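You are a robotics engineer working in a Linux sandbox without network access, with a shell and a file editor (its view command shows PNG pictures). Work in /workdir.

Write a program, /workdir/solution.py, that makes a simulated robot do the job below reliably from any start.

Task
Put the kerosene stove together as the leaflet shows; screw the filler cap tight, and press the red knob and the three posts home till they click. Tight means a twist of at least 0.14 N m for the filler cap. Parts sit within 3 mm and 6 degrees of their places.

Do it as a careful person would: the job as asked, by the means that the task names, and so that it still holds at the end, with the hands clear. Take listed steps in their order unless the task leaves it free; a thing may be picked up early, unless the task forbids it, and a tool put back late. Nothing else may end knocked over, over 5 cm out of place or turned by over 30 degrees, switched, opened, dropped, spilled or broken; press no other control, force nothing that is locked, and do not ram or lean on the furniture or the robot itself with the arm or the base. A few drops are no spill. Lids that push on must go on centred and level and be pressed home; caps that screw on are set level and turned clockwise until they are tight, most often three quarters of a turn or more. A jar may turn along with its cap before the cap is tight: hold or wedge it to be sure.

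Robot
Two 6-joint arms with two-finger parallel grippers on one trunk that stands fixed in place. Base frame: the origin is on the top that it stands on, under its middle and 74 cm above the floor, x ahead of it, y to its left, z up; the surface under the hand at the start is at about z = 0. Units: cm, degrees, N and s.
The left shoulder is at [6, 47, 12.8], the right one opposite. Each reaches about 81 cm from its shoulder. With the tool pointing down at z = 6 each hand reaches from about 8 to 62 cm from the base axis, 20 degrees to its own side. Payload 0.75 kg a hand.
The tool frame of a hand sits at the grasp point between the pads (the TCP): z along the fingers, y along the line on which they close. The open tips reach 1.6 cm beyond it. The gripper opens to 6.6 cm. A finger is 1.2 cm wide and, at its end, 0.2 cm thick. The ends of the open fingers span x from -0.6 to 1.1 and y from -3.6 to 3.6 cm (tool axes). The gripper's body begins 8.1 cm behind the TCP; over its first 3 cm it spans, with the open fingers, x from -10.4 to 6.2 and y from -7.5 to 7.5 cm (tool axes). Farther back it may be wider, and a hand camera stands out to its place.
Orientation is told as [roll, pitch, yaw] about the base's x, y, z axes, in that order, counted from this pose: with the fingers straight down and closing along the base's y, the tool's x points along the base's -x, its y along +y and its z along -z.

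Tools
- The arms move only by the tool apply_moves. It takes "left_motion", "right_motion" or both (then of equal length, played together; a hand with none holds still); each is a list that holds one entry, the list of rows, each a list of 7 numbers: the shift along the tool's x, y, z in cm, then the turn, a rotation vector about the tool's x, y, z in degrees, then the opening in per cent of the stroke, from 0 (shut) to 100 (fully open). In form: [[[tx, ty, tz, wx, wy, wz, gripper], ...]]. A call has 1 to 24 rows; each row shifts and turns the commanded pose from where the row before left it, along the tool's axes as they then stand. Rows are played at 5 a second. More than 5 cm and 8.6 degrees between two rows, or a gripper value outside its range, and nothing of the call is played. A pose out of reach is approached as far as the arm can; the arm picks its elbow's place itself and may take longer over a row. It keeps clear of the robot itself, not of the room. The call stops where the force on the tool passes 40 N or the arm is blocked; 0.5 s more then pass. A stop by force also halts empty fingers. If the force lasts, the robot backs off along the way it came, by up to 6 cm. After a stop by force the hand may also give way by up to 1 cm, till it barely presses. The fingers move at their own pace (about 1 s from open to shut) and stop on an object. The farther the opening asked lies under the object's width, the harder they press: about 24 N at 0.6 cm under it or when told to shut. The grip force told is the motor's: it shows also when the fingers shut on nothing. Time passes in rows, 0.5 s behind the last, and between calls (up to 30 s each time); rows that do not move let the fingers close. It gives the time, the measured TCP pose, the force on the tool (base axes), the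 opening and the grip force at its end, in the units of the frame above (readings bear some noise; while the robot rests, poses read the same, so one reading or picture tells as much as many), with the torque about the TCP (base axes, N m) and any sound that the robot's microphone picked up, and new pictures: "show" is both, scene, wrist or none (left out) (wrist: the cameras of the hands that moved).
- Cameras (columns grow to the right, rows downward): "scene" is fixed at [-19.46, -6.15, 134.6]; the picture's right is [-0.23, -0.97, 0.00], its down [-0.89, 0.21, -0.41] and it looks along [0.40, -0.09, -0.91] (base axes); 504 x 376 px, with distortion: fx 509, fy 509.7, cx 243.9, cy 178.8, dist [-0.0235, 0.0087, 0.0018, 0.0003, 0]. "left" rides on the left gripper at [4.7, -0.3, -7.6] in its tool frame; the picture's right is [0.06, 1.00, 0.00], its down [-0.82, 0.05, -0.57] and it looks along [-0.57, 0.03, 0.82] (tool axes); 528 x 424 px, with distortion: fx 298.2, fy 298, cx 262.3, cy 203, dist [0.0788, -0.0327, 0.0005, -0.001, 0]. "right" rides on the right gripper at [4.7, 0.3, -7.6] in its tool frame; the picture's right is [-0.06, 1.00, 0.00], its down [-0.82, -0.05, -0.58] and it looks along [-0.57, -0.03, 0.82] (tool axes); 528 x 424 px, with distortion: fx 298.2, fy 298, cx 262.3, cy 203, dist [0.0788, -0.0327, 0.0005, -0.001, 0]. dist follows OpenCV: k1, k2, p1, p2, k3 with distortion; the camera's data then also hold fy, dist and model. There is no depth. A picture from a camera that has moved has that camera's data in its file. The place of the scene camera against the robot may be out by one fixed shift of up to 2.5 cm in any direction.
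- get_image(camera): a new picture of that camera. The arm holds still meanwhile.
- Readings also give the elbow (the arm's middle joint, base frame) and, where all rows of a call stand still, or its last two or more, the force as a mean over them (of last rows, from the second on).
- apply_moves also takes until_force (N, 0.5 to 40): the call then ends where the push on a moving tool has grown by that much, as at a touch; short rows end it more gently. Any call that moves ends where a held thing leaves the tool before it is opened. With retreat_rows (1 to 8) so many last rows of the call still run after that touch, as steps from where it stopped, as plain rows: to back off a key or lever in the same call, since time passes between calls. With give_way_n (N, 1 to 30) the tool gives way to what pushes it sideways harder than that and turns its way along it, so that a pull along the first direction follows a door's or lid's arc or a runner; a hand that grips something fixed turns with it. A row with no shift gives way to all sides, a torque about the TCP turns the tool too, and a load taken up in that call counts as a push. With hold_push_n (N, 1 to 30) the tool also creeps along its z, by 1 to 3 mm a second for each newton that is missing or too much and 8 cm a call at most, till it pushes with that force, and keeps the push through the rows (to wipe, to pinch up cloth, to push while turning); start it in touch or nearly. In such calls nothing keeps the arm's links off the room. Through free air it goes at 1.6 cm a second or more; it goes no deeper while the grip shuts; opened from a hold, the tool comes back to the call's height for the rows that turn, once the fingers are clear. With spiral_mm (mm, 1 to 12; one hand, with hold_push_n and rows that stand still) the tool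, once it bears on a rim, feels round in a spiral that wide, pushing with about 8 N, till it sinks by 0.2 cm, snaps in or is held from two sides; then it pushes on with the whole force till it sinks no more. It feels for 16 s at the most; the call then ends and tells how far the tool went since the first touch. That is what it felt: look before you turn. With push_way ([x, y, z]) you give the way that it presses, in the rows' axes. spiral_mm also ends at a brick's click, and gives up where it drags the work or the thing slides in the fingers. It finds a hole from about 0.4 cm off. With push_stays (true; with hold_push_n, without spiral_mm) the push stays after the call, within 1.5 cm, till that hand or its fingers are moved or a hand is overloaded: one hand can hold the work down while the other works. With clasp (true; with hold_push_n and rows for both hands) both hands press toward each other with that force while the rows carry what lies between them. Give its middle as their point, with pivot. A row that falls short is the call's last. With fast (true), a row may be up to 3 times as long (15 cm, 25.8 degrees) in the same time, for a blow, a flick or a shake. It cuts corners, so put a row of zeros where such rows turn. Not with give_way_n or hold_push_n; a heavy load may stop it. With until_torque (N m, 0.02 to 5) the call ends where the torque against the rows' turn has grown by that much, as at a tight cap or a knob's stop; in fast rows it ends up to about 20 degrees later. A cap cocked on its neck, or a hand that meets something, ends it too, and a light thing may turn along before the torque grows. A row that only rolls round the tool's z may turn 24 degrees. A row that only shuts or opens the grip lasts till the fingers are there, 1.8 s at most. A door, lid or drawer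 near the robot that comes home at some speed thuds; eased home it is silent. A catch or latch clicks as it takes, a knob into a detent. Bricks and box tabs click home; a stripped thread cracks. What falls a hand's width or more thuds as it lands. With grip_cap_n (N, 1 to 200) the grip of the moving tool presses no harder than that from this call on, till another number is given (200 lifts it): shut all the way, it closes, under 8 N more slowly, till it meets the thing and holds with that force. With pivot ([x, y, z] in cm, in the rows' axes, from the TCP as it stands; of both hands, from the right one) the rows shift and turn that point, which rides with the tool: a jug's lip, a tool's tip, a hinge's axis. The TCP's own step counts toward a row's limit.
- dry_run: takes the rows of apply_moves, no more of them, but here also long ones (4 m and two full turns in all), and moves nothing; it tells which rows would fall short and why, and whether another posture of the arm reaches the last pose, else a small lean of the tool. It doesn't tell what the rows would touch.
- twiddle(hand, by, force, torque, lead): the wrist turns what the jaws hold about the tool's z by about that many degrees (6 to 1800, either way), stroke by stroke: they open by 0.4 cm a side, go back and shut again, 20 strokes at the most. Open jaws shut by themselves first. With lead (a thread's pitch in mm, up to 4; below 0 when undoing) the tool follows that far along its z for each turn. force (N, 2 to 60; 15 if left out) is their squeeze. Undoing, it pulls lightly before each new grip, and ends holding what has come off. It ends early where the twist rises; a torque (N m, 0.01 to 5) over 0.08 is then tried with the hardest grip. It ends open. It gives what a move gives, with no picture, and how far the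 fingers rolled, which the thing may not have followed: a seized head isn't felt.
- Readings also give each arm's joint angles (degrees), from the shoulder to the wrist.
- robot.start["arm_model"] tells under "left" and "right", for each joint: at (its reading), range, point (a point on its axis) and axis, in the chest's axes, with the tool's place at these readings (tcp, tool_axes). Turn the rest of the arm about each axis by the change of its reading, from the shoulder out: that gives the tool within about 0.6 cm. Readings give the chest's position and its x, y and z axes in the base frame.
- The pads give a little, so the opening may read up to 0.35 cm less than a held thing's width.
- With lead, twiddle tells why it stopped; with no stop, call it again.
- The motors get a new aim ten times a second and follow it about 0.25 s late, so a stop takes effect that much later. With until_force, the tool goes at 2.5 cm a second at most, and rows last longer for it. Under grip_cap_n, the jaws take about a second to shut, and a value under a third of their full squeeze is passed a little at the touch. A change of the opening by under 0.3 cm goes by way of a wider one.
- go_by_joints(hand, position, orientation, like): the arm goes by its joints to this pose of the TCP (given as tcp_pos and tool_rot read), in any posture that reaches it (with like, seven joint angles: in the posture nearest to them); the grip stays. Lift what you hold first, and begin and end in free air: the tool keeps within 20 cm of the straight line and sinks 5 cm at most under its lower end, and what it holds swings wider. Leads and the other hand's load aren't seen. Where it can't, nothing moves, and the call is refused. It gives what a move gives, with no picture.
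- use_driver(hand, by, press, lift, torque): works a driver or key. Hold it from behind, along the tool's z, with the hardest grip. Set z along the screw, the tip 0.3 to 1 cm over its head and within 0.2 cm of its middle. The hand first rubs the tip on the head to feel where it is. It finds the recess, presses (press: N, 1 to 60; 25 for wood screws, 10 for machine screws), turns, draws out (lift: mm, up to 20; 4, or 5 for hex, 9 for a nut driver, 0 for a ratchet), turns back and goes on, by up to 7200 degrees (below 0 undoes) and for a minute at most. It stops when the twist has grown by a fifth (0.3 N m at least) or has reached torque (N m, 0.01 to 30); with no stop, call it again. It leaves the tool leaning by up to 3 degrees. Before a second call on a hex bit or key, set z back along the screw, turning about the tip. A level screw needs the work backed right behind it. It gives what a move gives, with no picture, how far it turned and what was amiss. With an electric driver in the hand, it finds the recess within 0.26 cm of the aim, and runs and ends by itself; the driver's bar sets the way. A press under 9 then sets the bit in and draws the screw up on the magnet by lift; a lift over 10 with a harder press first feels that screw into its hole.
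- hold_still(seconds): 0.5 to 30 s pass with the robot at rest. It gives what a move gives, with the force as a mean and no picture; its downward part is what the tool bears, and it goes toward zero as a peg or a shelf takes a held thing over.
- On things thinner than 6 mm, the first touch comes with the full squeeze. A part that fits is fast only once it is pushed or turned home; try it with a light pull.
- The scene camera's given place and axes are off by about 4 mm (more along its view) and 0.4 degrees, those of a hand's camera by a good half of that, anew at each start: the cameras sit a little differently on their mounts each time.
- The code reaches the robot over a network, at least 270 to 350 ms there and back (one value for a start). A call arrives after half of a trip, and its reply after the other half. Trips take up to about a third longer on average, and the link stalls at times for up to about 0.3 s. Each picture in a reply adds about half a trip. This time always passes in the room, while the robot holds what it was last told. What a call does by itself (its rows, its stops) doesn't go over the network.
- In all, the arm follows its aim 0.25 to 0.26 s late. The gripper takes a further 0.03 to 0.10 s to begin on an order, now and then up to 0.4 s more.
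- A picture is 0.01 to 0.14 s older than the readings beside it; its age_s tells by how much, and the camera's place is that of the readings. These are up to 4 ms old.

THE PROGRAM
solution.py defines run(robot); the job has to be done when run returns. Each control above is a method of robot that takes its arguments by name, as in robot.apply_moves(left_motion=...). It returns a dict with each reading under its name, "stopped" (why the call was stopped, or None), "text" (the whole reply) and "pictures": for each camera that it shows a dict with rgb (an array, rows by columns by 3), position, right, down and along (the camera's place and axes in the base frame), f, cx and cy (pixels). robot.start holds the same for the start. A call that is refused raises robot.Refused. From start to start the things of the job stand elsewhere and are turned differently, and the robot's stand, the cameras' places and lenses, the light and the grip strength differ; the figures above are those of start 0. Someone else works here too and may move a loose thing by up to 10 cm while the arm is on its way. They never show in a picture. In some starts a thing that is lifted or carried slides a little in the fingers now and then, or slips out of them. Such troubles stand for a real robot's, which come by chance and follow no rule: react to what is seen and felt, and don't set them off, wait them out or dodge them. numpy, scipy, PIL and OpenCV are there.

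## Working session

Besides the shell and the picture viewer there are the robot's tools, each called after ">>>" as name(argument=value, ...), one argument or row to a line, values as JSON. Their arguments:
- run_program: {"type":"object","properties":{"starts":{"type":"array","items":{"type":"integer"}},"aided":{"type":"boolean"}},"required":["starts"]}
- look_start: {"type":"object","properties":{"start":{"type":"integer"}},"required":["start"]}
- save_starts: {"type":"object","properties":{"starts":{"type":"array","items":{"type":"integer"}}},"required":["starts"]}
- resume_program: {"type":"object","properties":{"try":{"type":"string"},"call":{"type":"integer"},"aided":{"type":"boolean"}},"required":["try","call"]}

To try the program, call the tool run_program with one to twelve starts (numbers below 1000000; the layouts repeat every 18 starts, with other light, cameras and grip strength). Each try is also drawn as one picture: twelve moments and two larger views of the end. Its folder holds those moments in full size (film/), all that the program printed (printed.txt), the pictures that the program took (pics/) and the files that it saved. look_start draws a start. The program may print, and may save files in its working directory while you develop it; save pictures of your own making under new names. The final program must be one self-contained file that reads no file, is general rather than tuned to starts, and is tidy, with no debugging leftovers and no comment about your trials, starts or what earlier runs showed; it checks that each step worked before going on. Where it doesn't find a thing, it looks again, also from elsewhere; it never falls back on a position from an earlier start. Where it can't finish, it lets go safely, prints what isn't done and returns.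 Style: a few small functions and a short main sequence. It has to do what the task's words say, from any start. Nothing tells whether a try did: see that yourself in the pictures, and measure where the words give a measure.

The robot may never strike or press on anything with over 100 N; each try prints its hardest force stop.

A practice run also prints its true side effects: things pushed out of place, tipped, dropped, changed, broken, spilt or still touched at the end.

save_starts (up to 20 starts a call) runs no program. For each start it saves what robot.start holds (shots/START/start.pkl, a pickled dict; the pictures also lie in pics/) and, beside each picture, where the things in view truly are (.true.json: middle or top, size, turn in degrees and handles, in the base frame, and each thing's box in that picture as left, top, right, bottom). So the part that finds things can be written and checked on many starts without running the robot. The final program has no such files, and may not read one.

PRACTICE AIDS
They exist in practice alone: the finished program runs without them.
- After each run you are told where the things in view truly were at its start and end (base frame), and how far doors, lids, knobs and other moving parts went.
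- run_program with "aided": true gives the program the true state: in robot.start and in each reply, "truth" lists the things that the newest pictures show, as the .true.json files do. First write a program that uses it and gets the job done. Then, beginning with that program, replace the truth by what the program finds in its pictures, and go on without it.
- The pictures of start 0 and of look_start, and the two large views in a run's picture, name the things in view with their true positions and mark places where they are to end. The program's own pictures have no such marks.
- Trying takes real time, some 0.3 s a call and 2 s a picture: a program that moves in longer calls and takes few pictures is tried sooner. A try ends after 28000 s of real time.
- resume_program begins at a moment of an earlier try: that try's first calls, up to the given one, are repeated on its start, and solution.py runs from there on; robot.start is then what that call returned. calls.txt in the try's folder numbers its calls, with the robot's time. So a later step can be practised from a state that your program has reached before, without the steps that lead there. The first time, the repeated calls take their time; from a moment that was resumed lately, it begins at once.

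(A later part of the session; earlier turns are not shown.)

View /workdir/v/a.png

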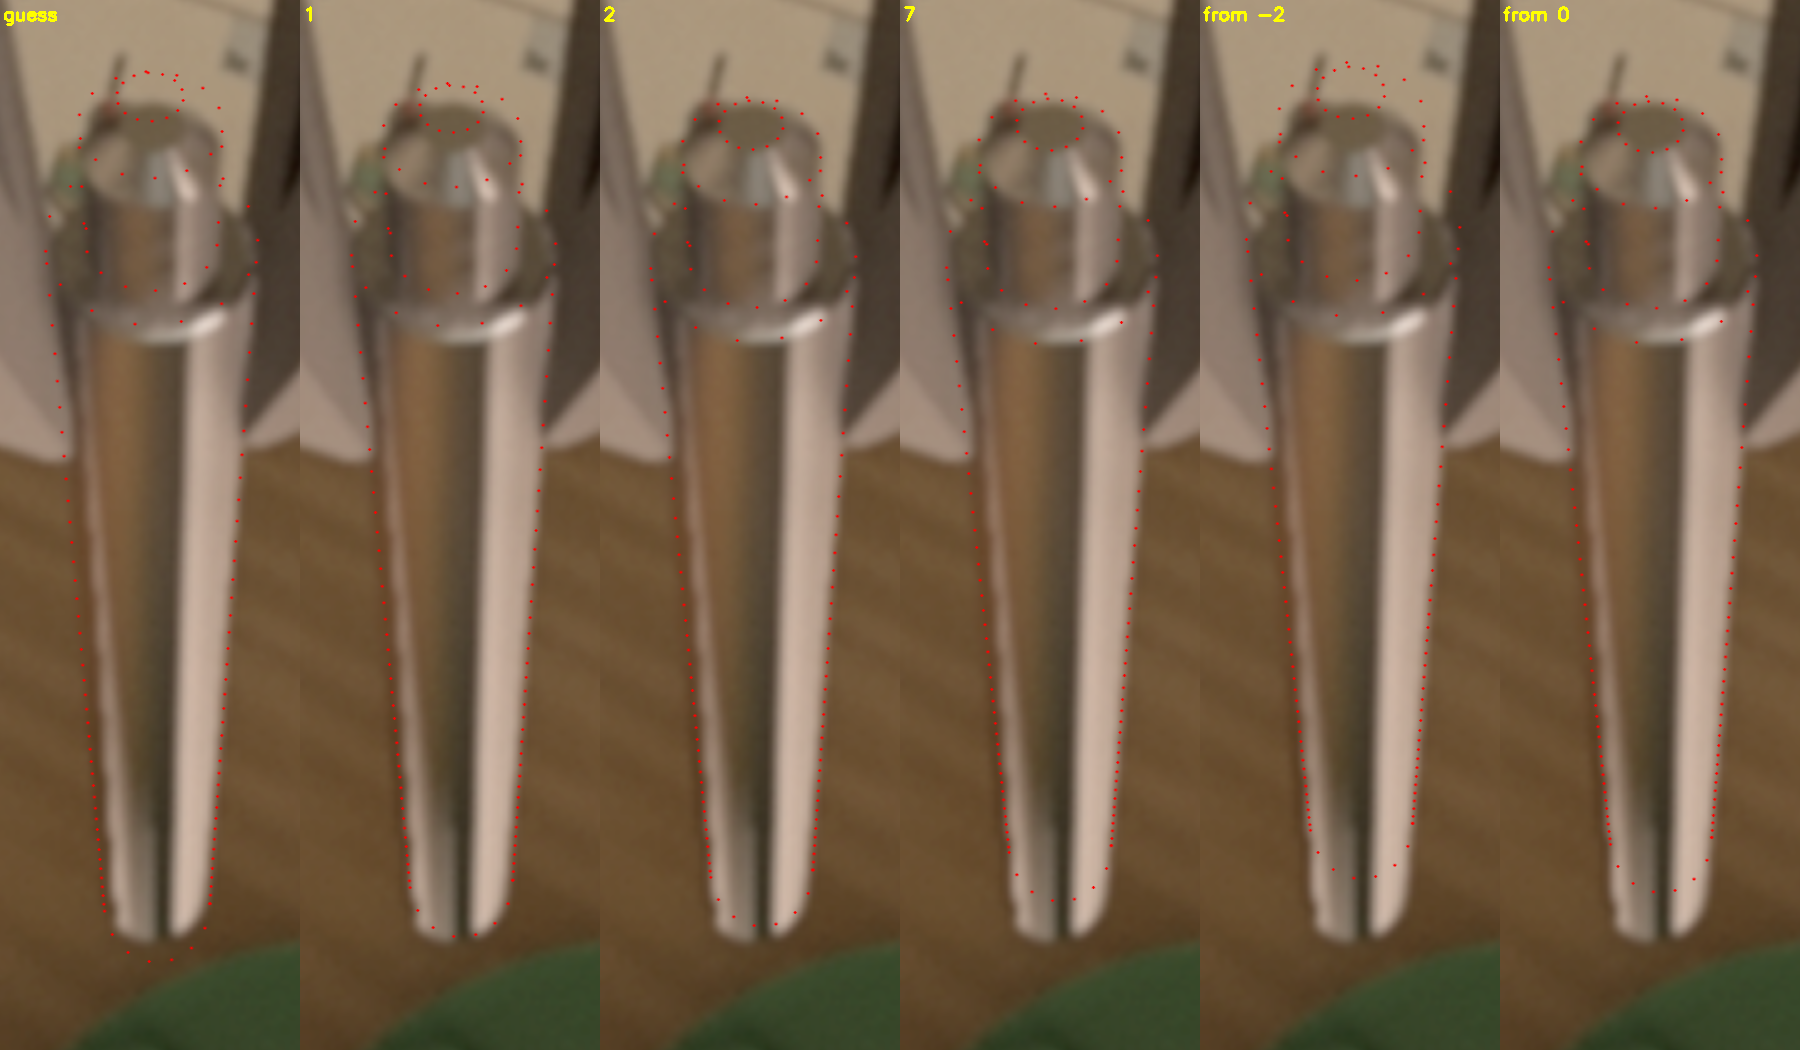

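```bash
cd /workdir && ls && wc -l src/*.py && cat src/a_geometry.py src/b_shapes.py src/c_pictures.py
```

```text
build.py
dev
mont.py
ov.py
pics
runs
shots
solution.py
src
src_015
src_016
src_017
src_030
start0
up.py
v
   81 src/a_geometry.py
  153 src/b_shapes.py
  174 src/c_pictures.py
  177 src/d_arm.py
   91 src/e_parts.py
  126 src/f_plan.py
  233 src/g_find.py
  203 src/h_handle.py
  300 src/i_fit.py
   60 src/z_notes.py
 1598 total
"""Puts the kerosene stove together as its leaflet shows.

Parts are found and measured by fitting their edges in the pictures. The arm first calibrates itself on the tank.
Lengths are in cm and angles in degrees; a pose is a 4 x 4 matrix in the base frame.
"""
from contextlib import suppress
from copy import copy
from dataclasses import dataclass, field
from functools import cached_property, reduce
from itertools import accumulate, product

import cv2
import numpy as np
from numpy.linalg import inv, norm
from scipy.optimize import least_squares
from scipy.spatial.transform import Rotation


class Trouble(Exception):
    """A step did not work."""


class OutOfReach(Trouble):
    """The arm cannot take a pose."""


# ---------------------------------------------------------------- poses

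DOWN = np.diag([-1.0, 1.0, -1.0, 1.0])


def pose(x=0.0, y=0.0, z=0.0, rx=0.0, ry=0.0, rz=0.0):
    """A shift and a rotation vector as a matrix."""
    T = np.eye(4)
    T[:3, :3], T[:3, 3] = cv2.Rodrigues(np.radians([rx, ry, rz], dtype=float))[0], (x, y, z)
    return T


def between(A, B):
    """The shift and the rotation vector that lead from A to B, in A's axes."""
    D = inv(A) @ B
    return np.r_[D[:3, 3], Rotation.from_matrix(D[:3, :3]).as_rotvec(degrees=True)]


def apply(T, points):
    return np.asarray(points) @ T[:3, :3].T + T[:3, 3]


def raised(T, height):
    return pose(z=height) @ T


def heading(T):
    return np.degrees(np.arctan2(T[1, 0], T[0, 0]))


def tilt(T):
    return np.degrees(np.arccos(np.clip(T[2, 2], -1, 1)))


def stands(T):
    return tilt(T) < 45


def lies(T):
    return 45 <= tilt(T) < 135


def upright(T, z=None):
    return pose(T[0, 3], T[1, 3], T[2, 3] if z is None else z, rz=heading(T))


def polar(radius, angle):
    return radius * np.cos(np.radians(angle)), radius * np.sin(np.radians(angle))


def grid(radius, pitch):
    line = np.arange(-round(radius / pitch), round(radius / pitch) + 1) * pitch
    return np.array([(x, y, 0) for x in line for y in line])


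# ---------------------------------------------------------------- shapes

@dataclass
class Shape:
    """The edges of a thing, and the surfaces that can hide them, in its own upright frame."""
    rings: list = field(default_factory=list)   # x, y, z, radius
    walls: list = field(default_factory=list)   # x, y, bottom, radius, height
    discs: list = field(default_factory=list)   # x, y, z, inner radius, outer radius
    lines: list = field(default_factory=list)   # two end points

    def __add__(self, other):
        return Shape(*(a + b for a, b in zip(vars(self).values(), vars(other).values())))

    def at(self, T):
        def moved(items):
            return [(*apply(T, item[:3]), *item[3:]) for item in items]
        return Shape(moved(self.rings), moved(self.walls), moved(self.discs), [apply(T, ends) for ends in self.lines])

    def edges(self, eye, pitch):
        """Points on the edges and outlines, with the direction of each."""
        points, ways, lines = [], [], list(self.lines)
        for x, y, z, r in self.rings:
            a = np.linspace(0, 2 * np.pi, int(np.clip(2 * np.pi * r / pitch, 14, 110)), endpoint=False)
            points.append(np.c_[x + r * np.cos(a), y + r * np.sin(a), z + 0 * a])
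            ways.append(np.c_[-np.sin(a), np.cos(a), 0 * a])
        for x, y, z, r, height in self.walls:
            toward = np.arctan2(eye[1] - y, eye[0] - x)
            aside = np.arccos(r / max(np.hypot(eye[0] - x, eye[1] - y), r))
            for a in (toward - aside, toward + aside):
                lines.append([(x + r * np.cos(a), y + r * np.sin(a), top) for top in (z, z + height)])
        for a, b in np.array(lines, float):
            n = int(np.clip(norm(b - a) / pitch, 2, 40))
            points.append(a + np.outer((np.arange(n) + 0.5) / n, b - a))
            ways.append(np.tile((b - a) / norm(b - a), (n, 1)))
        return np.vstack(points), np.vstack(ways)

    def hides(self, points, eye):
        ray = eye - points
        length, flat = norm(ray, axis=1), (ray[:, :2] ** 2).sum(1) + 1e-9
        hidden = np.zeros(len(points), bool)
        for x, y, z, r, height in self.walls:
            offset = points[:, :2] - (x, y)
            along = (offset * ray[:, :2]).sum(1)
            square = along ** 2 - flat * ((offset ** 2).sum(1) - (r - 0.02) ** 2)
            for side in (-1, 1):
                t = (side * np.sqrt(np.maximum(square, 0)) - along) / flat
                level = points[:, 2] + t * ray[:, 2] - z
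                hidden |= (square > 0) & (t * length > 0.08) & (t < 1) & (level > -0.01) & (level < height)
        for x, y, z, inner, outer in self.discs:
            t = (z - points[:, 2]) / (ray[:, 2] + 1e-9)
            r = norm(points[:, :2] + t[:, None] * ray[:, :2] - (x, y), axis=1)
            hidden |= (t * length > 0.05) & (t < 1) & (r > inner) & (r < outer)
        return hidden

    def size(self):
        """The radius and the height of an upright cylinder round it."""
        return max(np.hypot(x, y) + r for x, y, _, r in self.rings), max(ring[2] for ring in self.rings)

    def end_for_end(self):
        return pose(z=self.size()[1], rx=180)

    def on_side(self, angle):
        radius, top = self.size()
        return pose(z=radius, rz=angle) @ pose(x=-top / 2, ry=90)

    def footing(self, T):
        """The frame on the ground under the shape, in the shape's frame, where it stands, lies or is upside down."""
        return inv(self.on_side(0)) if lies(T) else np.eye(4) if stands(T) else self.end_for_end()

    def surface(self):
        """Points over the outside, to keep clear of."""
        points = [np.linspace(a, b, 8) for a, b in self.lines]
        for x, y, z, r, height in self.walls:
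            angles = np.linspace(0, 360, int(4 + 4 * r), endpoint=False)
            for level in np.arange(z + height, z - 0.01, -2.0):
                points.append(np.c_[np.transpose(polar(r, angles)) + (x, y), level + 0 * angles])
        return np.vstack(points)


def rod(r, bottom, top):
    return Shape([(0, 0, bottom, r), (0, 0, top, r)], [(0, 0, bottom, r, top - bottom)],
                 [(0, 0, z, 0, r - 0.03) for z in (bottom, top)])


def pipe(r, bore, bottom, top):
    return Shape([(0, 0, bottom, r), (0, 0, top, r), (0, 0, top, bore)], [(0, 0, bottom, r, top - bottom)],
                 [(0, 0, top, bore + 0.03, r - 0.03)])


def sleeve(r, bore, top):
    return pipe(r, bore, 0, top) + Shape([(0, 0, 0, bore)], [(0, 0, 0, bore, top)])


def socket(r, top):
    return pipe(r, 0.63, 5, top - 0.01) + Shape(discs=[(0, 0, top - 0.2, 0, r)])


def copies(shape, places):
    return sum((shape.at(place) for place in places), Shape())


def around(radius, angles, z=0.0):
    return [pose(*polar(radius, angle), z, rz=angle) for angle in angles]


WICK_ANGLES, POST_ANGLES, NECK_ANGLE, SPINDLE_ANGLE = range(30, 360, 60), (60, 180, 300), 120, 240
TANK = (Shape([(0, 0, 4.95, 9.62), (0, 0, 0.5, 9.85)], [(0, 0, 0, 9.62, 4.95)], [(0, 0, 4.9, 0, 9.6)])
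        + rod(1.41, 5, 8.53)
        + copies(socket(0.95, 6.8), around(3.4, WICK_ANGLES))
        + copies(socket(0.98, 6.2), around(8.1, POST_ANGLES))
        + copies(rod(1.24, 5, 5.15) + rod(0.99, 5.15, 6.25), around(7.9, [NECK_ANGLE]))
        + copies(rod(0.8, 5, 5.38) + rod(0.28, 5.38, 6.36), around(7.9, [SPINDLE_ANGLE])))
KNOB = rod(1.29, 0.03, 1.97) + Shape([(0, 0, 0.03, 0.35)])
CAP = rod(1.385, 0.05, 1.8) + Shape([(0, 0, 0.05, 1.13)])
TUBE = rod(0.59, 0, 4.3) + rod(0.5, 4.3, 4.87) + Shape([(0, 0, 5.08, 0.3)])
POST = rod(0.6, 0.1, 12.2) + rod(0.375, 12.2, 13.15) + Shape([(0, 0, 13.35, 0.17)])
PLATE = (pipe(6.45, 6.15, 0, 0.7) + rod(1.89, 0.25, 2.0)
         + Shape([(0, 0, 0.6, 4.7), (0, 0, 0.6, 5.0)], discs=[(0, 0, 0.25, 0, 6.45)])
         + copies(Shape([(0, 0, 0.25, 0.73)]), around(3.4, WICK_ANGLES)))
SPREADER = Shape([(0, 0, 0.88, 2.8), (0, 0, 1.0, 2.68), (0, 0, 1.0, 0.79), (0, 0, 2.4, 0.66)],
                 [(0, 0, 1.0, 0.79, 1.2), (0, 0, 0.6, 2.78, 0.25)], [(0, 0, 1.0, 0, 2.65), (0, 0, 2.4, 0, 0.63)])
FIN = Shape(lines=[[(4.2, y, 2.35), (9.3, y, 2.35)] for y in (-0.19, 0.19)])
RING = (sleeve(9.5, 6.52, 0.3) + copies(FIN, around(0, (0, 120, 240)))
        + copies(Shape([(0, 0, 0.3, 0.46)]), around(8.1, POST_ANGLES)))
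TUBE_HOLES = [pose(x, y, 0.5) for x, y in ((-4.5, -7.5), (-4.5, -2.5), (0, -2.5), (-4.5, 2.5), (0, 2.5), (-4.5, 7.5))]
POST_HOLES = [pose(5, y, 0.5) for y in (-6, 0, 6)]
CORNERS = [(-6.5, -9.5, 2.15), (7, -9.5, 2.15), (7, 9.5, 2.15), (-6.5, 9.5, 2.15)]
RACK = (Shape(lines=[[CORNERS[i - 1], CORNERS[i]] for i in range(4)])
        + copies(Shape([(0, 0, 1.65, 0.71)], discs=[(0, 0, 1.64, 0, 3)]), TUBE_HOLES + POST_HOLES))
ARM_BASE = rod(10.3, 0, 0.8) + rod(7, 0, 8) + rod(5.5, 8, 16)


def finger_edges(width):
    corners = [(1.4, 2.61, -2.25), (0.89, 0, 1.58), (-0.16, 0, 1.58), (-1.95, 0.5, -3.25)]
    return Shape(lines=[[(x, side * (y + width / 2), z) for x, y, z in corners[i:i + 2]]
                        for side in (-1, 1) for i in range(3)])


def finger_gap(points, width):
    """About how far points in the tool frame are from the fingers."""
    x, y, back = points[..., 0], abs(points[..., 1]) - width / 2, 1.58 - points[..., 2]
    near = np.interp(back, (0, 3.8, 5.6, 6.5), (0.9, 1.4, 2.2, 2.95))
    return np.max([-back, back - 10, x - near, np.maximum(-0.16 - 0.37 * back, -3) - x,
                   0.1 * back - y, 0.83 * (y - np.minimum(0.1 + 0.68 * back, 4.2))], axis=0)


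def body_gap(points, width):
    """About how far points in the tool frame are from the gripper's body and camera."""
    boxes = (((1.35, 0, -12), (4.85, max(5.5, 4.2 + width / 2), 3.9)), ((-7, 0, -11), (3.4, 3.5, 2.9)),
             ((4.7, 0, -9), (1.7, 2.2, 1.8)))
    return np.min([(abs(points - middle) - half).max(-1) for middle, half in boxes], axis=0)


# ---------------------------------------------------------------- pictures

AT_REST = (0.5, 0.5, 0.06, 0.15, 0.15, 3.0)     # how far the pose of a thing on the table may differ from a guess


class View:
    """A picture, with the camera's pose and with the pixels that the fingers leave free."""

    def __init__(self, picture):
        self.rgb = picture["rgb"]
        self.focal, self.centre = np.array([picture["f"], picture["fy"]]), np.array([picture["cx"], picture["cy"]])
        self.distortion = np.array(picture["dist"], float)
        self.pose = pose(*picture["position"])
        self.pose[:3, :3] = Rotation.from_matrix(np.transpose([picture[k] for k in ("right", "down", "along")])).as_matrix()
        soft = cv2.GaussianBlur(np.log(self.rgb.astype(np.float32) + 25), (0, 0), 0.9)
        self.slopes = [cv2.Sobel(soft, -1, dx, 1 - dx, scale=1 / 8) for dx in (1, 0)]
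        self.free = np.ones(self.rgb.shape[:2], bool)

    def rays(self, pixels):
        lens = np.array([[self.focal[0], 0, self.centre[0]], [0, self.focal[1], self.centre[1]], [0, 0, 1]])
        flat = cv2.undistortPoints(np.reshape(pixels, (-1, 1, 2)).astype(float), lens, self.distortion)[:, 0]
        return np.c_[flat, np.ones(len(flat))] @ self.pose[:3, :3].T

    def mask(self, hides):
        """Leaves out the pixels whose rays, from the camera on, a function calls hidden."""
        height, breadth = self.free.shape
        hidden = hides(self.pose[:3, 3], self.rays(np.mgrid[1.5:breadth:4, 1.5:height:4].T))
        hidden = cv2.dilate(hidden.reshape(height // 4, -1).astype(np.uint8), np.ones((3, 3), np.uint8))
        self.free &= cv2.resize(hidden, (breadth, height), interpolation=cv2.INTER_NEAREST) == 0

    def mask_fingers(self, tool, width):
        def hides(eye, rays):
            eye, rays = apply(inv(tool), eye), rays @ tool[:3, :3]
            return np.any([finger_gap(eye + rays * (z - eye[2]) / rays[:, 2:], width) < 0.05 for z in np.arange(1.57, -6.8, -0.3)], 0)
        self.mask(hides)

    def mask_shape(self, shape, T):
        self.mask(lambda eye, rays: shape.hides(apply(inv(T), eye + 40 * rays), apply(inv(T), eye)))

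    def unmasked(self):
        view = copy(self)
        view.free = np.ones_like(self.free)
        return view

    def pixels(self, points):
        local = apply(inv(self.pose), points)
        x, y = (np.clip(local[..., i] / np.maximum(local[..., 2], 0.5), -1.3, 1.3) for i in (0, 1))
        k1, k2, p1, p2, k3 = self.distortion
        r2 = x * x + y * y
        k = 1 + r2 * (k1 + r2 * (k2 + r2 * k3))
        bent = [x * k + 2 * p1 * x * y + p2 * (r2 + 2 * x * x), y * k + p1 * (r2 + 2 * y * y) + 2 * p2 * x * y]
        return np.stack(bent, -1) * self.focal + self.centre

    def lookup(self, pixels):
        """Row and column of each pixel, and whether the picture shows it."""
        height, breadth = self.free.shape
        u, v = (np.clip(np.rint(pixels[..., i]).astype(int), 2, n - 3) for i, n in enumerate((breadth, height)))
        return v, u, (u > 2) & (v > 2) & (u < breadth - 3) & (v < height - 3) & self.free[v, u]

    def outline(self, shape, T, others=(), pitch=0.25):
        """The edge points of a shape that nothing hides, and the normal of each in the picture."""
        points, ways = shape.edges(apply(inv(T), self.pose[:3, 3]), pitch)
        points, ways = apply(T, points), ways @ T[:3, :3].T
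        for cover, place in ((shape, T), *others):
            shown = ~cover.hides(apply(inv(place), points), apply(inv(place), self.pose[:3, 3]))
            points, ways = points[shown], ways[shown]
        along = self.pixels(points + 0.01 * ways) - self.pixels(points)
        return points, along[:, ::-1] * (1, -1) / (norm(along, axis=1, keepdims=True) + 1e-9)

    def nearest_edges(self, pixels, normals, reach):
        """How far along each normal the nearest clear edge lies, and how clear it is."""
        steps = np.arange(-np.ceil(2.5 * reach) - 1, np.ceil(2.5 * reach) + 1.1, 0.5)
        spots = (pixels[:, None] + steps[:, None] * normals[:, None]).astype(np.float32)
        slopes = [cv2.remap(slope, spots, None, cv2.INTER_LINEAR) for slope in self.slopes]
        strength = edge_strength(*slopes, normals[:, :1, None], normals[:, 1:, None])
        before, here, after = strength[:, :-2], strength[:, 1:-1], strength[:, 2:]
        clear = (here > before) * (here >= after) * here / (here + 0.04)
        best = np.arange(len(pixels)), np.argmax(clear * np.exp(-0.5 * (steps[1:-1] / reach) ** 2), axis=1)
        fine = 0.25 * (before - after)[best] / np.minimum((before - 2 * here + after)[best], -1e-9)
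        return steps[best[1] + 1] + np.clip(fine, -0.25, 0.25), clear[best]

    @cached_property
    def edge_maps(self):
        """For twelve directions: how much stronger the edges near each pixel are along it than across it."""
        maps = [edge_strength(*self.slopes, *np.float32(polar(1, a))) for a in range(0, 180, 15)]
        wide = np.array([cv2.GaussianBlur(cv2.dilate(m / (m + 0.04), np.ones((5, 5))), (0, 0), 1.2) for m in maps])
        return wide - np.roll(wide, 6, axis=0)

    @cached_property
    def tints(self):
        """How far the hue of each pixel stands out from its surroundings, from 0 to 1."""
        ratio = cv2.GaussianBlur(np.log(self.rgb + 10.0), (0, 0), 1) - np.log(cv2.medianBlur(self.rgb, 31) + 10.0)
        return ratio.var(-1) / (ratio.var(-1) + 0.002)

    def votes(self, shape, T, shifts, others=(), pitch=0.5):
        """For each shift of a shape: the edge strength under its outline, and the share of it that is in sight."""
        points, normals = self.outline(shape, T, others, pitch)
        direction = np.rint(np.arctan2(normals[:, 1], normals[:, 0]) * 12 / np.pi).astype(int) % 12
        v, u, shown = self.lookup(self.pixels(points + shifts[:, None]))
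        return np.array([(self.edge_maps[direction, v, u] * shown).sum(1), shown.sum(1)]) / (len(points) + 1)

    def share(self, points):
        return self.lookup(self.pixels(points))[2].mean()


def edge_strength(dx, dy, nx, ny):
    return np.sqrt(np.maximum(((dx * nx + dy * ny) ** 2 - 2 * (dx * ny - dy * nx) ** 2).sum(-1), 0))


@dataclass
class Fit:
    pose: np.ndarray
    score: float            # the share of the visible outline that lies on clear edges
    points: int
    weight: np.ndarray      # the inverse covariance of the pose


def score_of(found):
    return found.score


def evidence(found, chance=0.15):
    """How many more points lie on edges than would by chance. A fit gains nothing by sliding out of sight."""
    return (found.score - chance) * found.points


def fit(views, shape, guess, spread, others=(), start=None, pivot=np.eye(4), reaches=(4, 3, 2, 1.5, 1, 1)):
    """Slides a shape onto the edges in the views. Spread says how far it may shift and turn in the pivot's frame."""
    T, prior = guess if start is None else start, np.diag(1 / np.square(spread))
    for reach in reaches:
        slopes, offsets, clear = np.zeros((0, 6)), np.zeros(0), np.zeros(0)
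        frame = T @ pivot
        for view in views:
            points, normals = view.outline(shape, T, others)
            shown = view.lookup(view.pixels(points))[2]
            if shown.any():
                points, normals, pixels = points[shown], normals[shown], view.pixels(points[shown])
                nudged = [view.pixels(apply(frame @ pose(*e) @ inv(frame), points)) for e in 0.01 * np.eye(6)]
                slopes = np.r_[slopes, 100 * ((nudged - pixels) * normals).sum(-1).T]
                offsets, clear = np.c_[np.array([offsets, clear]), view.nearest_edges(pixels, normals, reach)]
        step = np.zeros(6)
        for _ in range(3):
            trust = clear / (1 + ((offsets - slopes @ step) / (0.6 * reach)) ** 2) ** 2 / 4
            weight = slopes.T @ (slopes * trust[:, None])
            step = np.linalg.solve(weight + prior, slopes.T @ (trust * offsets) - prior @ between(guess @ pivot, frame))
        T = frame @ pose(*step) @ inv(pivot)
    return Fit(T, (clear * np.exp(-0.5 * offsets ** 2)).sum() / (len(clear) + 3), len(clear), weight)


def refit(views, shape, guess, spread, others=(), **options):
    """The best fit from starts all round a guess: a single one may settle on the wrong side of a rim."""
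    return max((fit(views, shape, guess, spread, others, pose(*shift) @ guess, **options) for shift in grid(0.3, 0.3)), key=score_of)


def support(views, shape, T, shifts, others=(), pitch=0.5):
    """How well the views bear out each shift of a shape. What only one of them shows counts for less."""
    strength, share = sum((view.votes(shape, T, shifts, others, pitch) for view in views), np.zeros((2, len(shifts))))
    return strength / (share + min(0.25 * len(views), 1) + 1e-9)


def likeliest(views, shape, poses, shifts, others, pitch):
    """Each pose with its best shift, those first that the views bear out best."""
    scores = np.array([support(views, shape, T, shifts, others, pitch) for T in poses])
    return [pose(*shifts[np.argmax(scores[i])]) @ poses[i] for i in np.argsort(-scores.max(1))]


def search(views, shape, guess, radius, turns=(0,), others=(), spread=AT_REST):
    """The best fit of a shape among level shifts and turns of a guess."""
    shifts = grid(radius, max(0.012 * min(norm(view.pose[:3, 3] - guess[:3, 3]) for view in views), radius / 25))
    up = shape.footing(guess)
    starts = likeliest(views, shape, [guess @ up @ pose(rz=angle) @ inv(up) for angle in turns], shifts, others, 0.5 + radius / 10)
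    return max((fit(views, shape, start, spread, others, pivot=up) for start in starts[:3]), key=score_of)
```

```bash
cd /workdir && cat src/d_arm.py src/e_parts.py
```

```text
# ---------------------------------------------------------------- arms

JOINTS = [0, 1, 3, 4, 5, 6]
FRICTION = np.array([0.27, 0.45, 0.52, 0.18, 0.2, 0.25])   # how far each joint trails its command
YIELD = 0.115                                              # how far a joint gives to 1 N at a lever of 1 cm a degree
STROKE = 6.59
LEAN_BACK, STRETCH = -50, 22    # limits of the shoulder, since no camera sees behind the elbow, and of the elbow


class Arm:
    """One arm: its joints, where its tool and camera truly are, and moves that allow for sag and friction."""

    def __init__(self, robot, side):
        self.robot, self.side = robot, side
        model, chest = robot.start["arm_model"][side], np.array(robot.start["chest position"])
        self.zero, self.limits, points, axes = (np.array(model[k], float)[JOINTS] for k in ("at", "range", "point", "axis"))
        self.limits[1:3, 0] = LEAN_BACK, STRETCH
        self.points, self.axes = points + chest, axes / norm(axes, axis=1, keepdims=True)
        self.twists = np.array([np.r_[np.c_[np.cross(np.eye(3), a), np.cross(p, a)], np.zeros((1, 4))]
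                                for p, a in zip(self.points, self.axes)])
        self.home = pose(*(model["tcp"] + chest))
        self.home[:3, :3] = Rotation.from_matrix(np.transpose(model["tool_axes"])).as_matrix()
        self.errors = np.zeros(12)      # of the joints' zeros, then of the hand's mount
        self.base = np.eye(4)           # brings what this arm sees into line with the other
        self.sag = np.array([0, 0.7, 0.55, 0, 0.05, 0])
        self.opening, self.heard = STROKE, ""
        self.load, self.held = None, None   # the part in the fingers, and its pose in the tool frame
        self.read(robot.start)
        view = View(robot.start["pictures"][side])
        self.camera_mount, self.tool_mount = inv(self.reading) @ view.pose, np.eye(4)
        self.find_fingers(view)
        self.command, self.adrift, self.calibrated = self.reading, True, False

    def links(self, q):
        angles = np.radians(q - self.zero)[:, None, None]
        turns = np.eye(4) + np.sin(angles) * self.twists + (1 - np.cos(angles)) * self.twists @ self.twists
        return list(accumulate(turns, np.matmul))

    def forward(self, q):
        return self.links(q)[-1] @ self.home

    def slopes(self, q):
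        """How the tool shifts and turns with each joint."""
        links = self.links(q)
        axes = np.array([link[:3, :3] @ axis for link, axis in zip(links, self.axes)])
        levers = (links[-1] @ self.home)[:3, 3] - [apply(link, point) for link, point in zip(links, self.points)]
        return np.c_[np.radians(np.cross(axes, levers)), axes].T

    def inverse(self, T, q):
        for _ in range(25):
            now, slopes = self.forward(q), self.slopes(q)
            miss = np.r_[T[:3, 3] - now[:3, 3], now[:3, :3] @ between(now, T)[3:]]
            if abs(miss).max() < 1e-3:
                return q
            step = np.linalg.solve(slopes.T @ slopes + 1e-5 * np.eye(6), slopes.T @ miss)
            q = q + step * min(1, 40 / abs(step).max())
        raise OutOfReach("a pose is out of reach")

    def hand(self, q, errors=None):
        errors = self.errors if errors is None else errors
        return self.base @ self.forward(q + errors[:6]) @ pose(*errors[6:])

    def tool(self, q=None):
        return self.hand(self.q if q is None else q) @ self.tool_mount

    def solve(self, tool, near=None):
        """The joint readings at which the fingers truly are at this pose."""
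        T = inv(self.base) @ tool @ inv(pose(*self.errors[6:]) @ self.tool_mount)
        if near is None:
            x, y, _ = apply(T, (0, 0, -20)) - self.points[1]
            q = self.inverse(T, np.array([self.axes[0, 2] * np.degrees(np.arctan2(y, x)), 10, 80, 0, 80, 0]))
            q[5] = (q[5] + 180) % 360 - 180
        else:
            q = self.inverse(T, near + self.errors[:6])
        q = q - self.errors[:6]
        if (q < self.limits[:, 0] + 2).any() or (q > self.limits[:, 1] - 2).any():
            raise OutOfReach("a pose is beyond a joint's range")
        return q

    def read(self, reply):
        self.reply, self.width = reply, reply[self.side + "_width"]
        self.reading = pose(*reply[self.side + "_tcp_pos"]) @ DOWN
        self.reading[:3, :3] = Rotation.from_euler("xyz", reply[self.side + "_tool_rot"], degrees=True).as_matrix() @ DOWN[:3, :3]
        self.q = np.array(reply[self.side + "_joint angles"], float)[JOINTS]
        with suppress(OutOfReach):
            self.q = self.inverse(self.reading, self.q)

    def find_fingers(self, view):
        """Measures where the fingers are against the camera."""
        guess = view.pose @ inv(self.camera_mount)
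        self.tool_mount = inv(guess) @ refit([view], finger_edges(self.width), guess, [0.3] * 6, reaches=(6, 4, 3, 2, 1, 1)).pose

    def look(self):
        self.play([], show="wrist")
        view = View(self.reply["pictures"][self.side])
        view.q, view.pose = self.q, self.hand(self.q) @ self.camera_mount
        view.mask_fingers(self.tool(), self.width)
        return view

    def settle(self):
        """Sets the command anew, in free air, after the robot has changed it by itself."""
        self.command, self.adrift = self.forward(self.q - self.sag), False
        angles = Rotation.from_matrix((self.command @ DOWN)[:3, :3]).as_euler("xyz", degrees=True)
        self.read(self.robot.go_by_joints(hand=self.side, position=self.command[:3, 3].tolist(), orientation=angles.tolist()))

    def allows(self, path):
        """Whether the robot can follow a path without meeting itself."""
        poses = [self.command] + [self.forward(q - self.sag) for q in path[::-(len(path) // 24 + 1)][::-1]]
        rows = [[*between(a, b).tolist(), 100] for a, b in zip(poses, poses[1:])]
        return "short" not in self.robot.dry_run(**{self.side + "_motion": [rows]})["text"]

    def send(self, rows, **options):
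        """Plays rows at the present opening. Returns whether they ran to their end."""
        for first in range(0, len(rows), 24):
            batch = np.round(rows[first:first + 24], 5).tolist()
            motion = {self.side + "_motion": [[[*row, 100 * self.opening / STROKE] for row in batch]]}
            self.read(self.robot.apply_moves(**motion, **options))
            self.heard += str(self.reply.get("heard", ""))
            whole = not self.reply["stopped"] and "short by" not in self.reply["text"]
            self.command = reduce(np.matmul, [pose(*row) for row in batch], self.command) if whole else self.reading
            self.adrift |= not whole
            if self.load and not self.holds(self.load):
                part, self.load = self.load, None
                part.lost = part.slim()
                raise Trouble(f"the {part.name} has left the fingers")
            if not whole:
                return False
        return True

    def play(self, path, opening=None, rest=1, push=0.0, **options):
        """Leads the joints through a list of angles, a row for each, bearing down with so many newtons."""
        self.opening = self.opening if opening is None else min(opening, STROKE)
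        command, rows = self.command, []
        for before, q in zip([self.q, *path], path):
            lead = FRICTION * np.clip((q - before) * len(path) / 0.12, -1, 1) - push * YIELD * self.slopes(q)[2]
            aim = self.forward(q - self.sag + lead)
            for left in range(int(max(norm(between(command, aim).reshape(2, 3), axis=1) / (4.9, 8.5))), -1, -1):
                rows.append(between(command, aim) / (left + 1))
                command = command @ pose(*rows[-1])
        if not self.send(rows + [np.zeros(6)] * rest, **options):
            raise Trouble("the arm was stopped")
        note_play(self, rows, path)

    def straight(self, goal, pace=2.0, q=None):
        """The joint angles along the straight way to a pose, so many cm apart."""
        path = [self.q if q is None else q]
        start = self.tool(path[0])
        way = between(start, goal)
        rows = int(max(norm(way[:3]) / pace, norm(way[3:]) / 6)) + 1
        for row in range(1, rows + 1):
            path.append(self.solve(start @ pose(*way * row / rows), path[-1]))
        return path[1:]

    def line(self, goal, pace=2.0, **options):
        self.play(self.straight(goal, pace), **options)

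    def press(self, force):
        """Shifts the command till the motors bear straight down with so many newtons."""
        excess = np.subtract(self.reply[self.side + "_force"], (0, 0, force))
        aim = self.forward(self.inverse(self.command, self.q) + YIELD * excess @ self.slopes(self.q)[:3])
        self.send([between(self.command, aim), *np.zeros((2, 6))])
        note("press", force, self.reply[self.side + "_force"], self.tool()[:3, 3])

    def grip(self, opening):
        """Shuts the fingers as the arm stands, or takes the strain off the arm and opens them."""
        self.play([self.q] if opening else [], opening, rest=5)

    def holds(self, part):
        return max(part.width - 0.5, 0.07) < self.width < part.width + 0.5

    def load_pose(self):
        return self.tool() @ self.held

    def learn_sag(self, goal):
        self.sag = self.sag + 0.35 * np.clip(self.q - goal, -1.5, 1.5)


# ---------------------------------------------------------------- parts

@dataclass(eq=False)
class Part:
    name: str
    shape: Shape
    seat: np.ndarray = None     # its place, in the tank's frame
    depth: float = 0.0          # from the first touch down to the seat
    width: float = 0.0          # between the fingers
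    level: float = 0.0          # of the pads' middle, above the part's foot
    offset: float = 0.0         # of the grip from the part's axis
    phase: float = 0.0          # the turn from the part's y axis to the line on which the fingers close
    symmetry: int = 0           # the least turn that leaves it the same; 0 where it is round
    clicks: bool = False
    bearer: "Part" = None       # what it lies on, where it lies loosely
    hole: np.ndarray = None     # its place in the rack
    pose: np.ndarray = None     # where it was last seen, or would come down if it slipped
    lost: bool = True           # whether it has to be looked for
    placed: bool = False        # whether it stands on the stove
    shift: tuple = (0, 0)       # of a loose part from the tank's axis
    turned: float = 0.0         # how far it has been screwed on
    failures: int = 0

    def rest(self):
        """Where it stands on the stove, in the tank's frame."""
        return pose(*self.shift) @ self.seat

    def slim(self):
        """Whether the fingers span the whole of it. Such a part can come to lie on its side."""
        return self.shape.size()[0] < self.width / 2 + 0.1


def all_parts(tank):
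    """The parts in the leaflet's order."""
    plate = Part("plate", PLATE, pose(z=8.6), 1.5, 4.1, 1.5, phase=30, symmetry=60, bearer=tank)
    narrow = Part("narrow sleeve", sleeve(2.39, 2.12, 7.2), pose(z=8.88), 1.75, 4.8, 6.8, bearer=plate)
    return [Part("knob", KNOB, *around(7.9, [SPINDLE_ANGLE], 5.35), 1.05, 2.6, 1.25, clicks=True),
            Part("cap", CAP, *around(7.9, [NECK_ANGLE], 5.8), 0.45, 2.8, 1.25),
            *(Part("tube", TUBE, seat, 1.8, 1.2, 3.7, hole=hole)
              for seat, hole in zip(around(3.4, WICK_ANGLES, 5.0), TUBE_HOLES)),
            plate,
            Part("shield", sleeve(6.06, 5.85, 6), pose(z=8.88), 0.45, 0.2, 5.3, offset=5.93, bearer=plate),
            Part("wide sleeve", sleeve(4.61, 4.31, 7.2), pose(z=8.88), 0.35, 0.3, 6.5, offset=4.46, bearer=plate),
            narrow,
            Part("spreader", SPREADER, pose(z=15.45), 0.65, 1.6, 2.05, bearer=narrow),
            *(Part("post", POST, seat, 1.2, 1.2, 11.1, clicks=True, hole=hole)
              for seat, hole in zip(around(8.1, (60, 300, 180), 5.0), POST_HOLES)),
            Part("ring", RING, pose(z=17.15), 1.15, 5.2, 1.5, offset=6.75, phase=-90, symmetry=120)]


class Job:
    """What is known of the table, and the arms that work on it."""

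    def __init__(self, robot):
        self.right, self.left = Arm(robot, "right"), Arm(robot, "left")
        self.tank, self.rack = Part("tank", TANK, symmetry=360), Part("rack", RACK)
        self.parts = all_parts(self.tank)
        self.fence, self.far, self.side = np.zeros((0, 3)), 0, 0

    def stove(self, *without):
        return sum((part.shape.at(part.rest()) for part in self.parts if part.placed and part not in without), TANK)

    def waiting(self, without=None):
        """The parts that are neither on the stove nor in a hand."""
        return [part for part in self.parts if not part.placed and part not in (without, self.right.load, self.left.load)]

    def full_rack(self, without=None):
        return sum((part.shape.at(part.hole) for part in self.waiting(without) if part.hole is not None), RACK)

    def shapes(self, without=None):
        """The shape of each thing that stands on the table by itself."""
        loose = {part: part.shape for part in self.waiting(without) if part.hole is None}
        return {self.tank: self.stove(without), self.rack: self.full_rack(without), **loose}

    def things(self, without=None):
        """Shape and pose of all whose place is known."""
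        return [(shape, thing.pose) for thing, shape in self.shapes(without).items() if not thing.lost]

    def obstacles(self, without=None):
        body = copies(ARM_BASE, [pose(*arm.points[0, :2]) for arm in (self.right, self.left)]) + rod(5, 0, 40)
        seen = [apply(thing.pose, shape.surface()) for thing, shape in self.shapes(without).items() if thing.pose is not None]
        return np.vstack([self.fence, body.surface(), *seen])

    def fence_in(self):
        """Keeps the hands over the ground that the parts take up: walls and the leaflet stand beyond it."""
        points = np.vstack([apply(T, shape.surface()) for shape, T in self.things()])
        self.far, self.side = max(self.far, points[:, 0].max() + 3), min(self.side, points[:, 1].min() - 2)
        self.fence = np.array([(self.far + 0.2 * z, y, z) for y in range(-75, 40, 4) for z in range(2, 28, 4)]
                              + [(x, self.side, z) for x in range(0, 65, 4) for z in range(2, 45, 4)])
```

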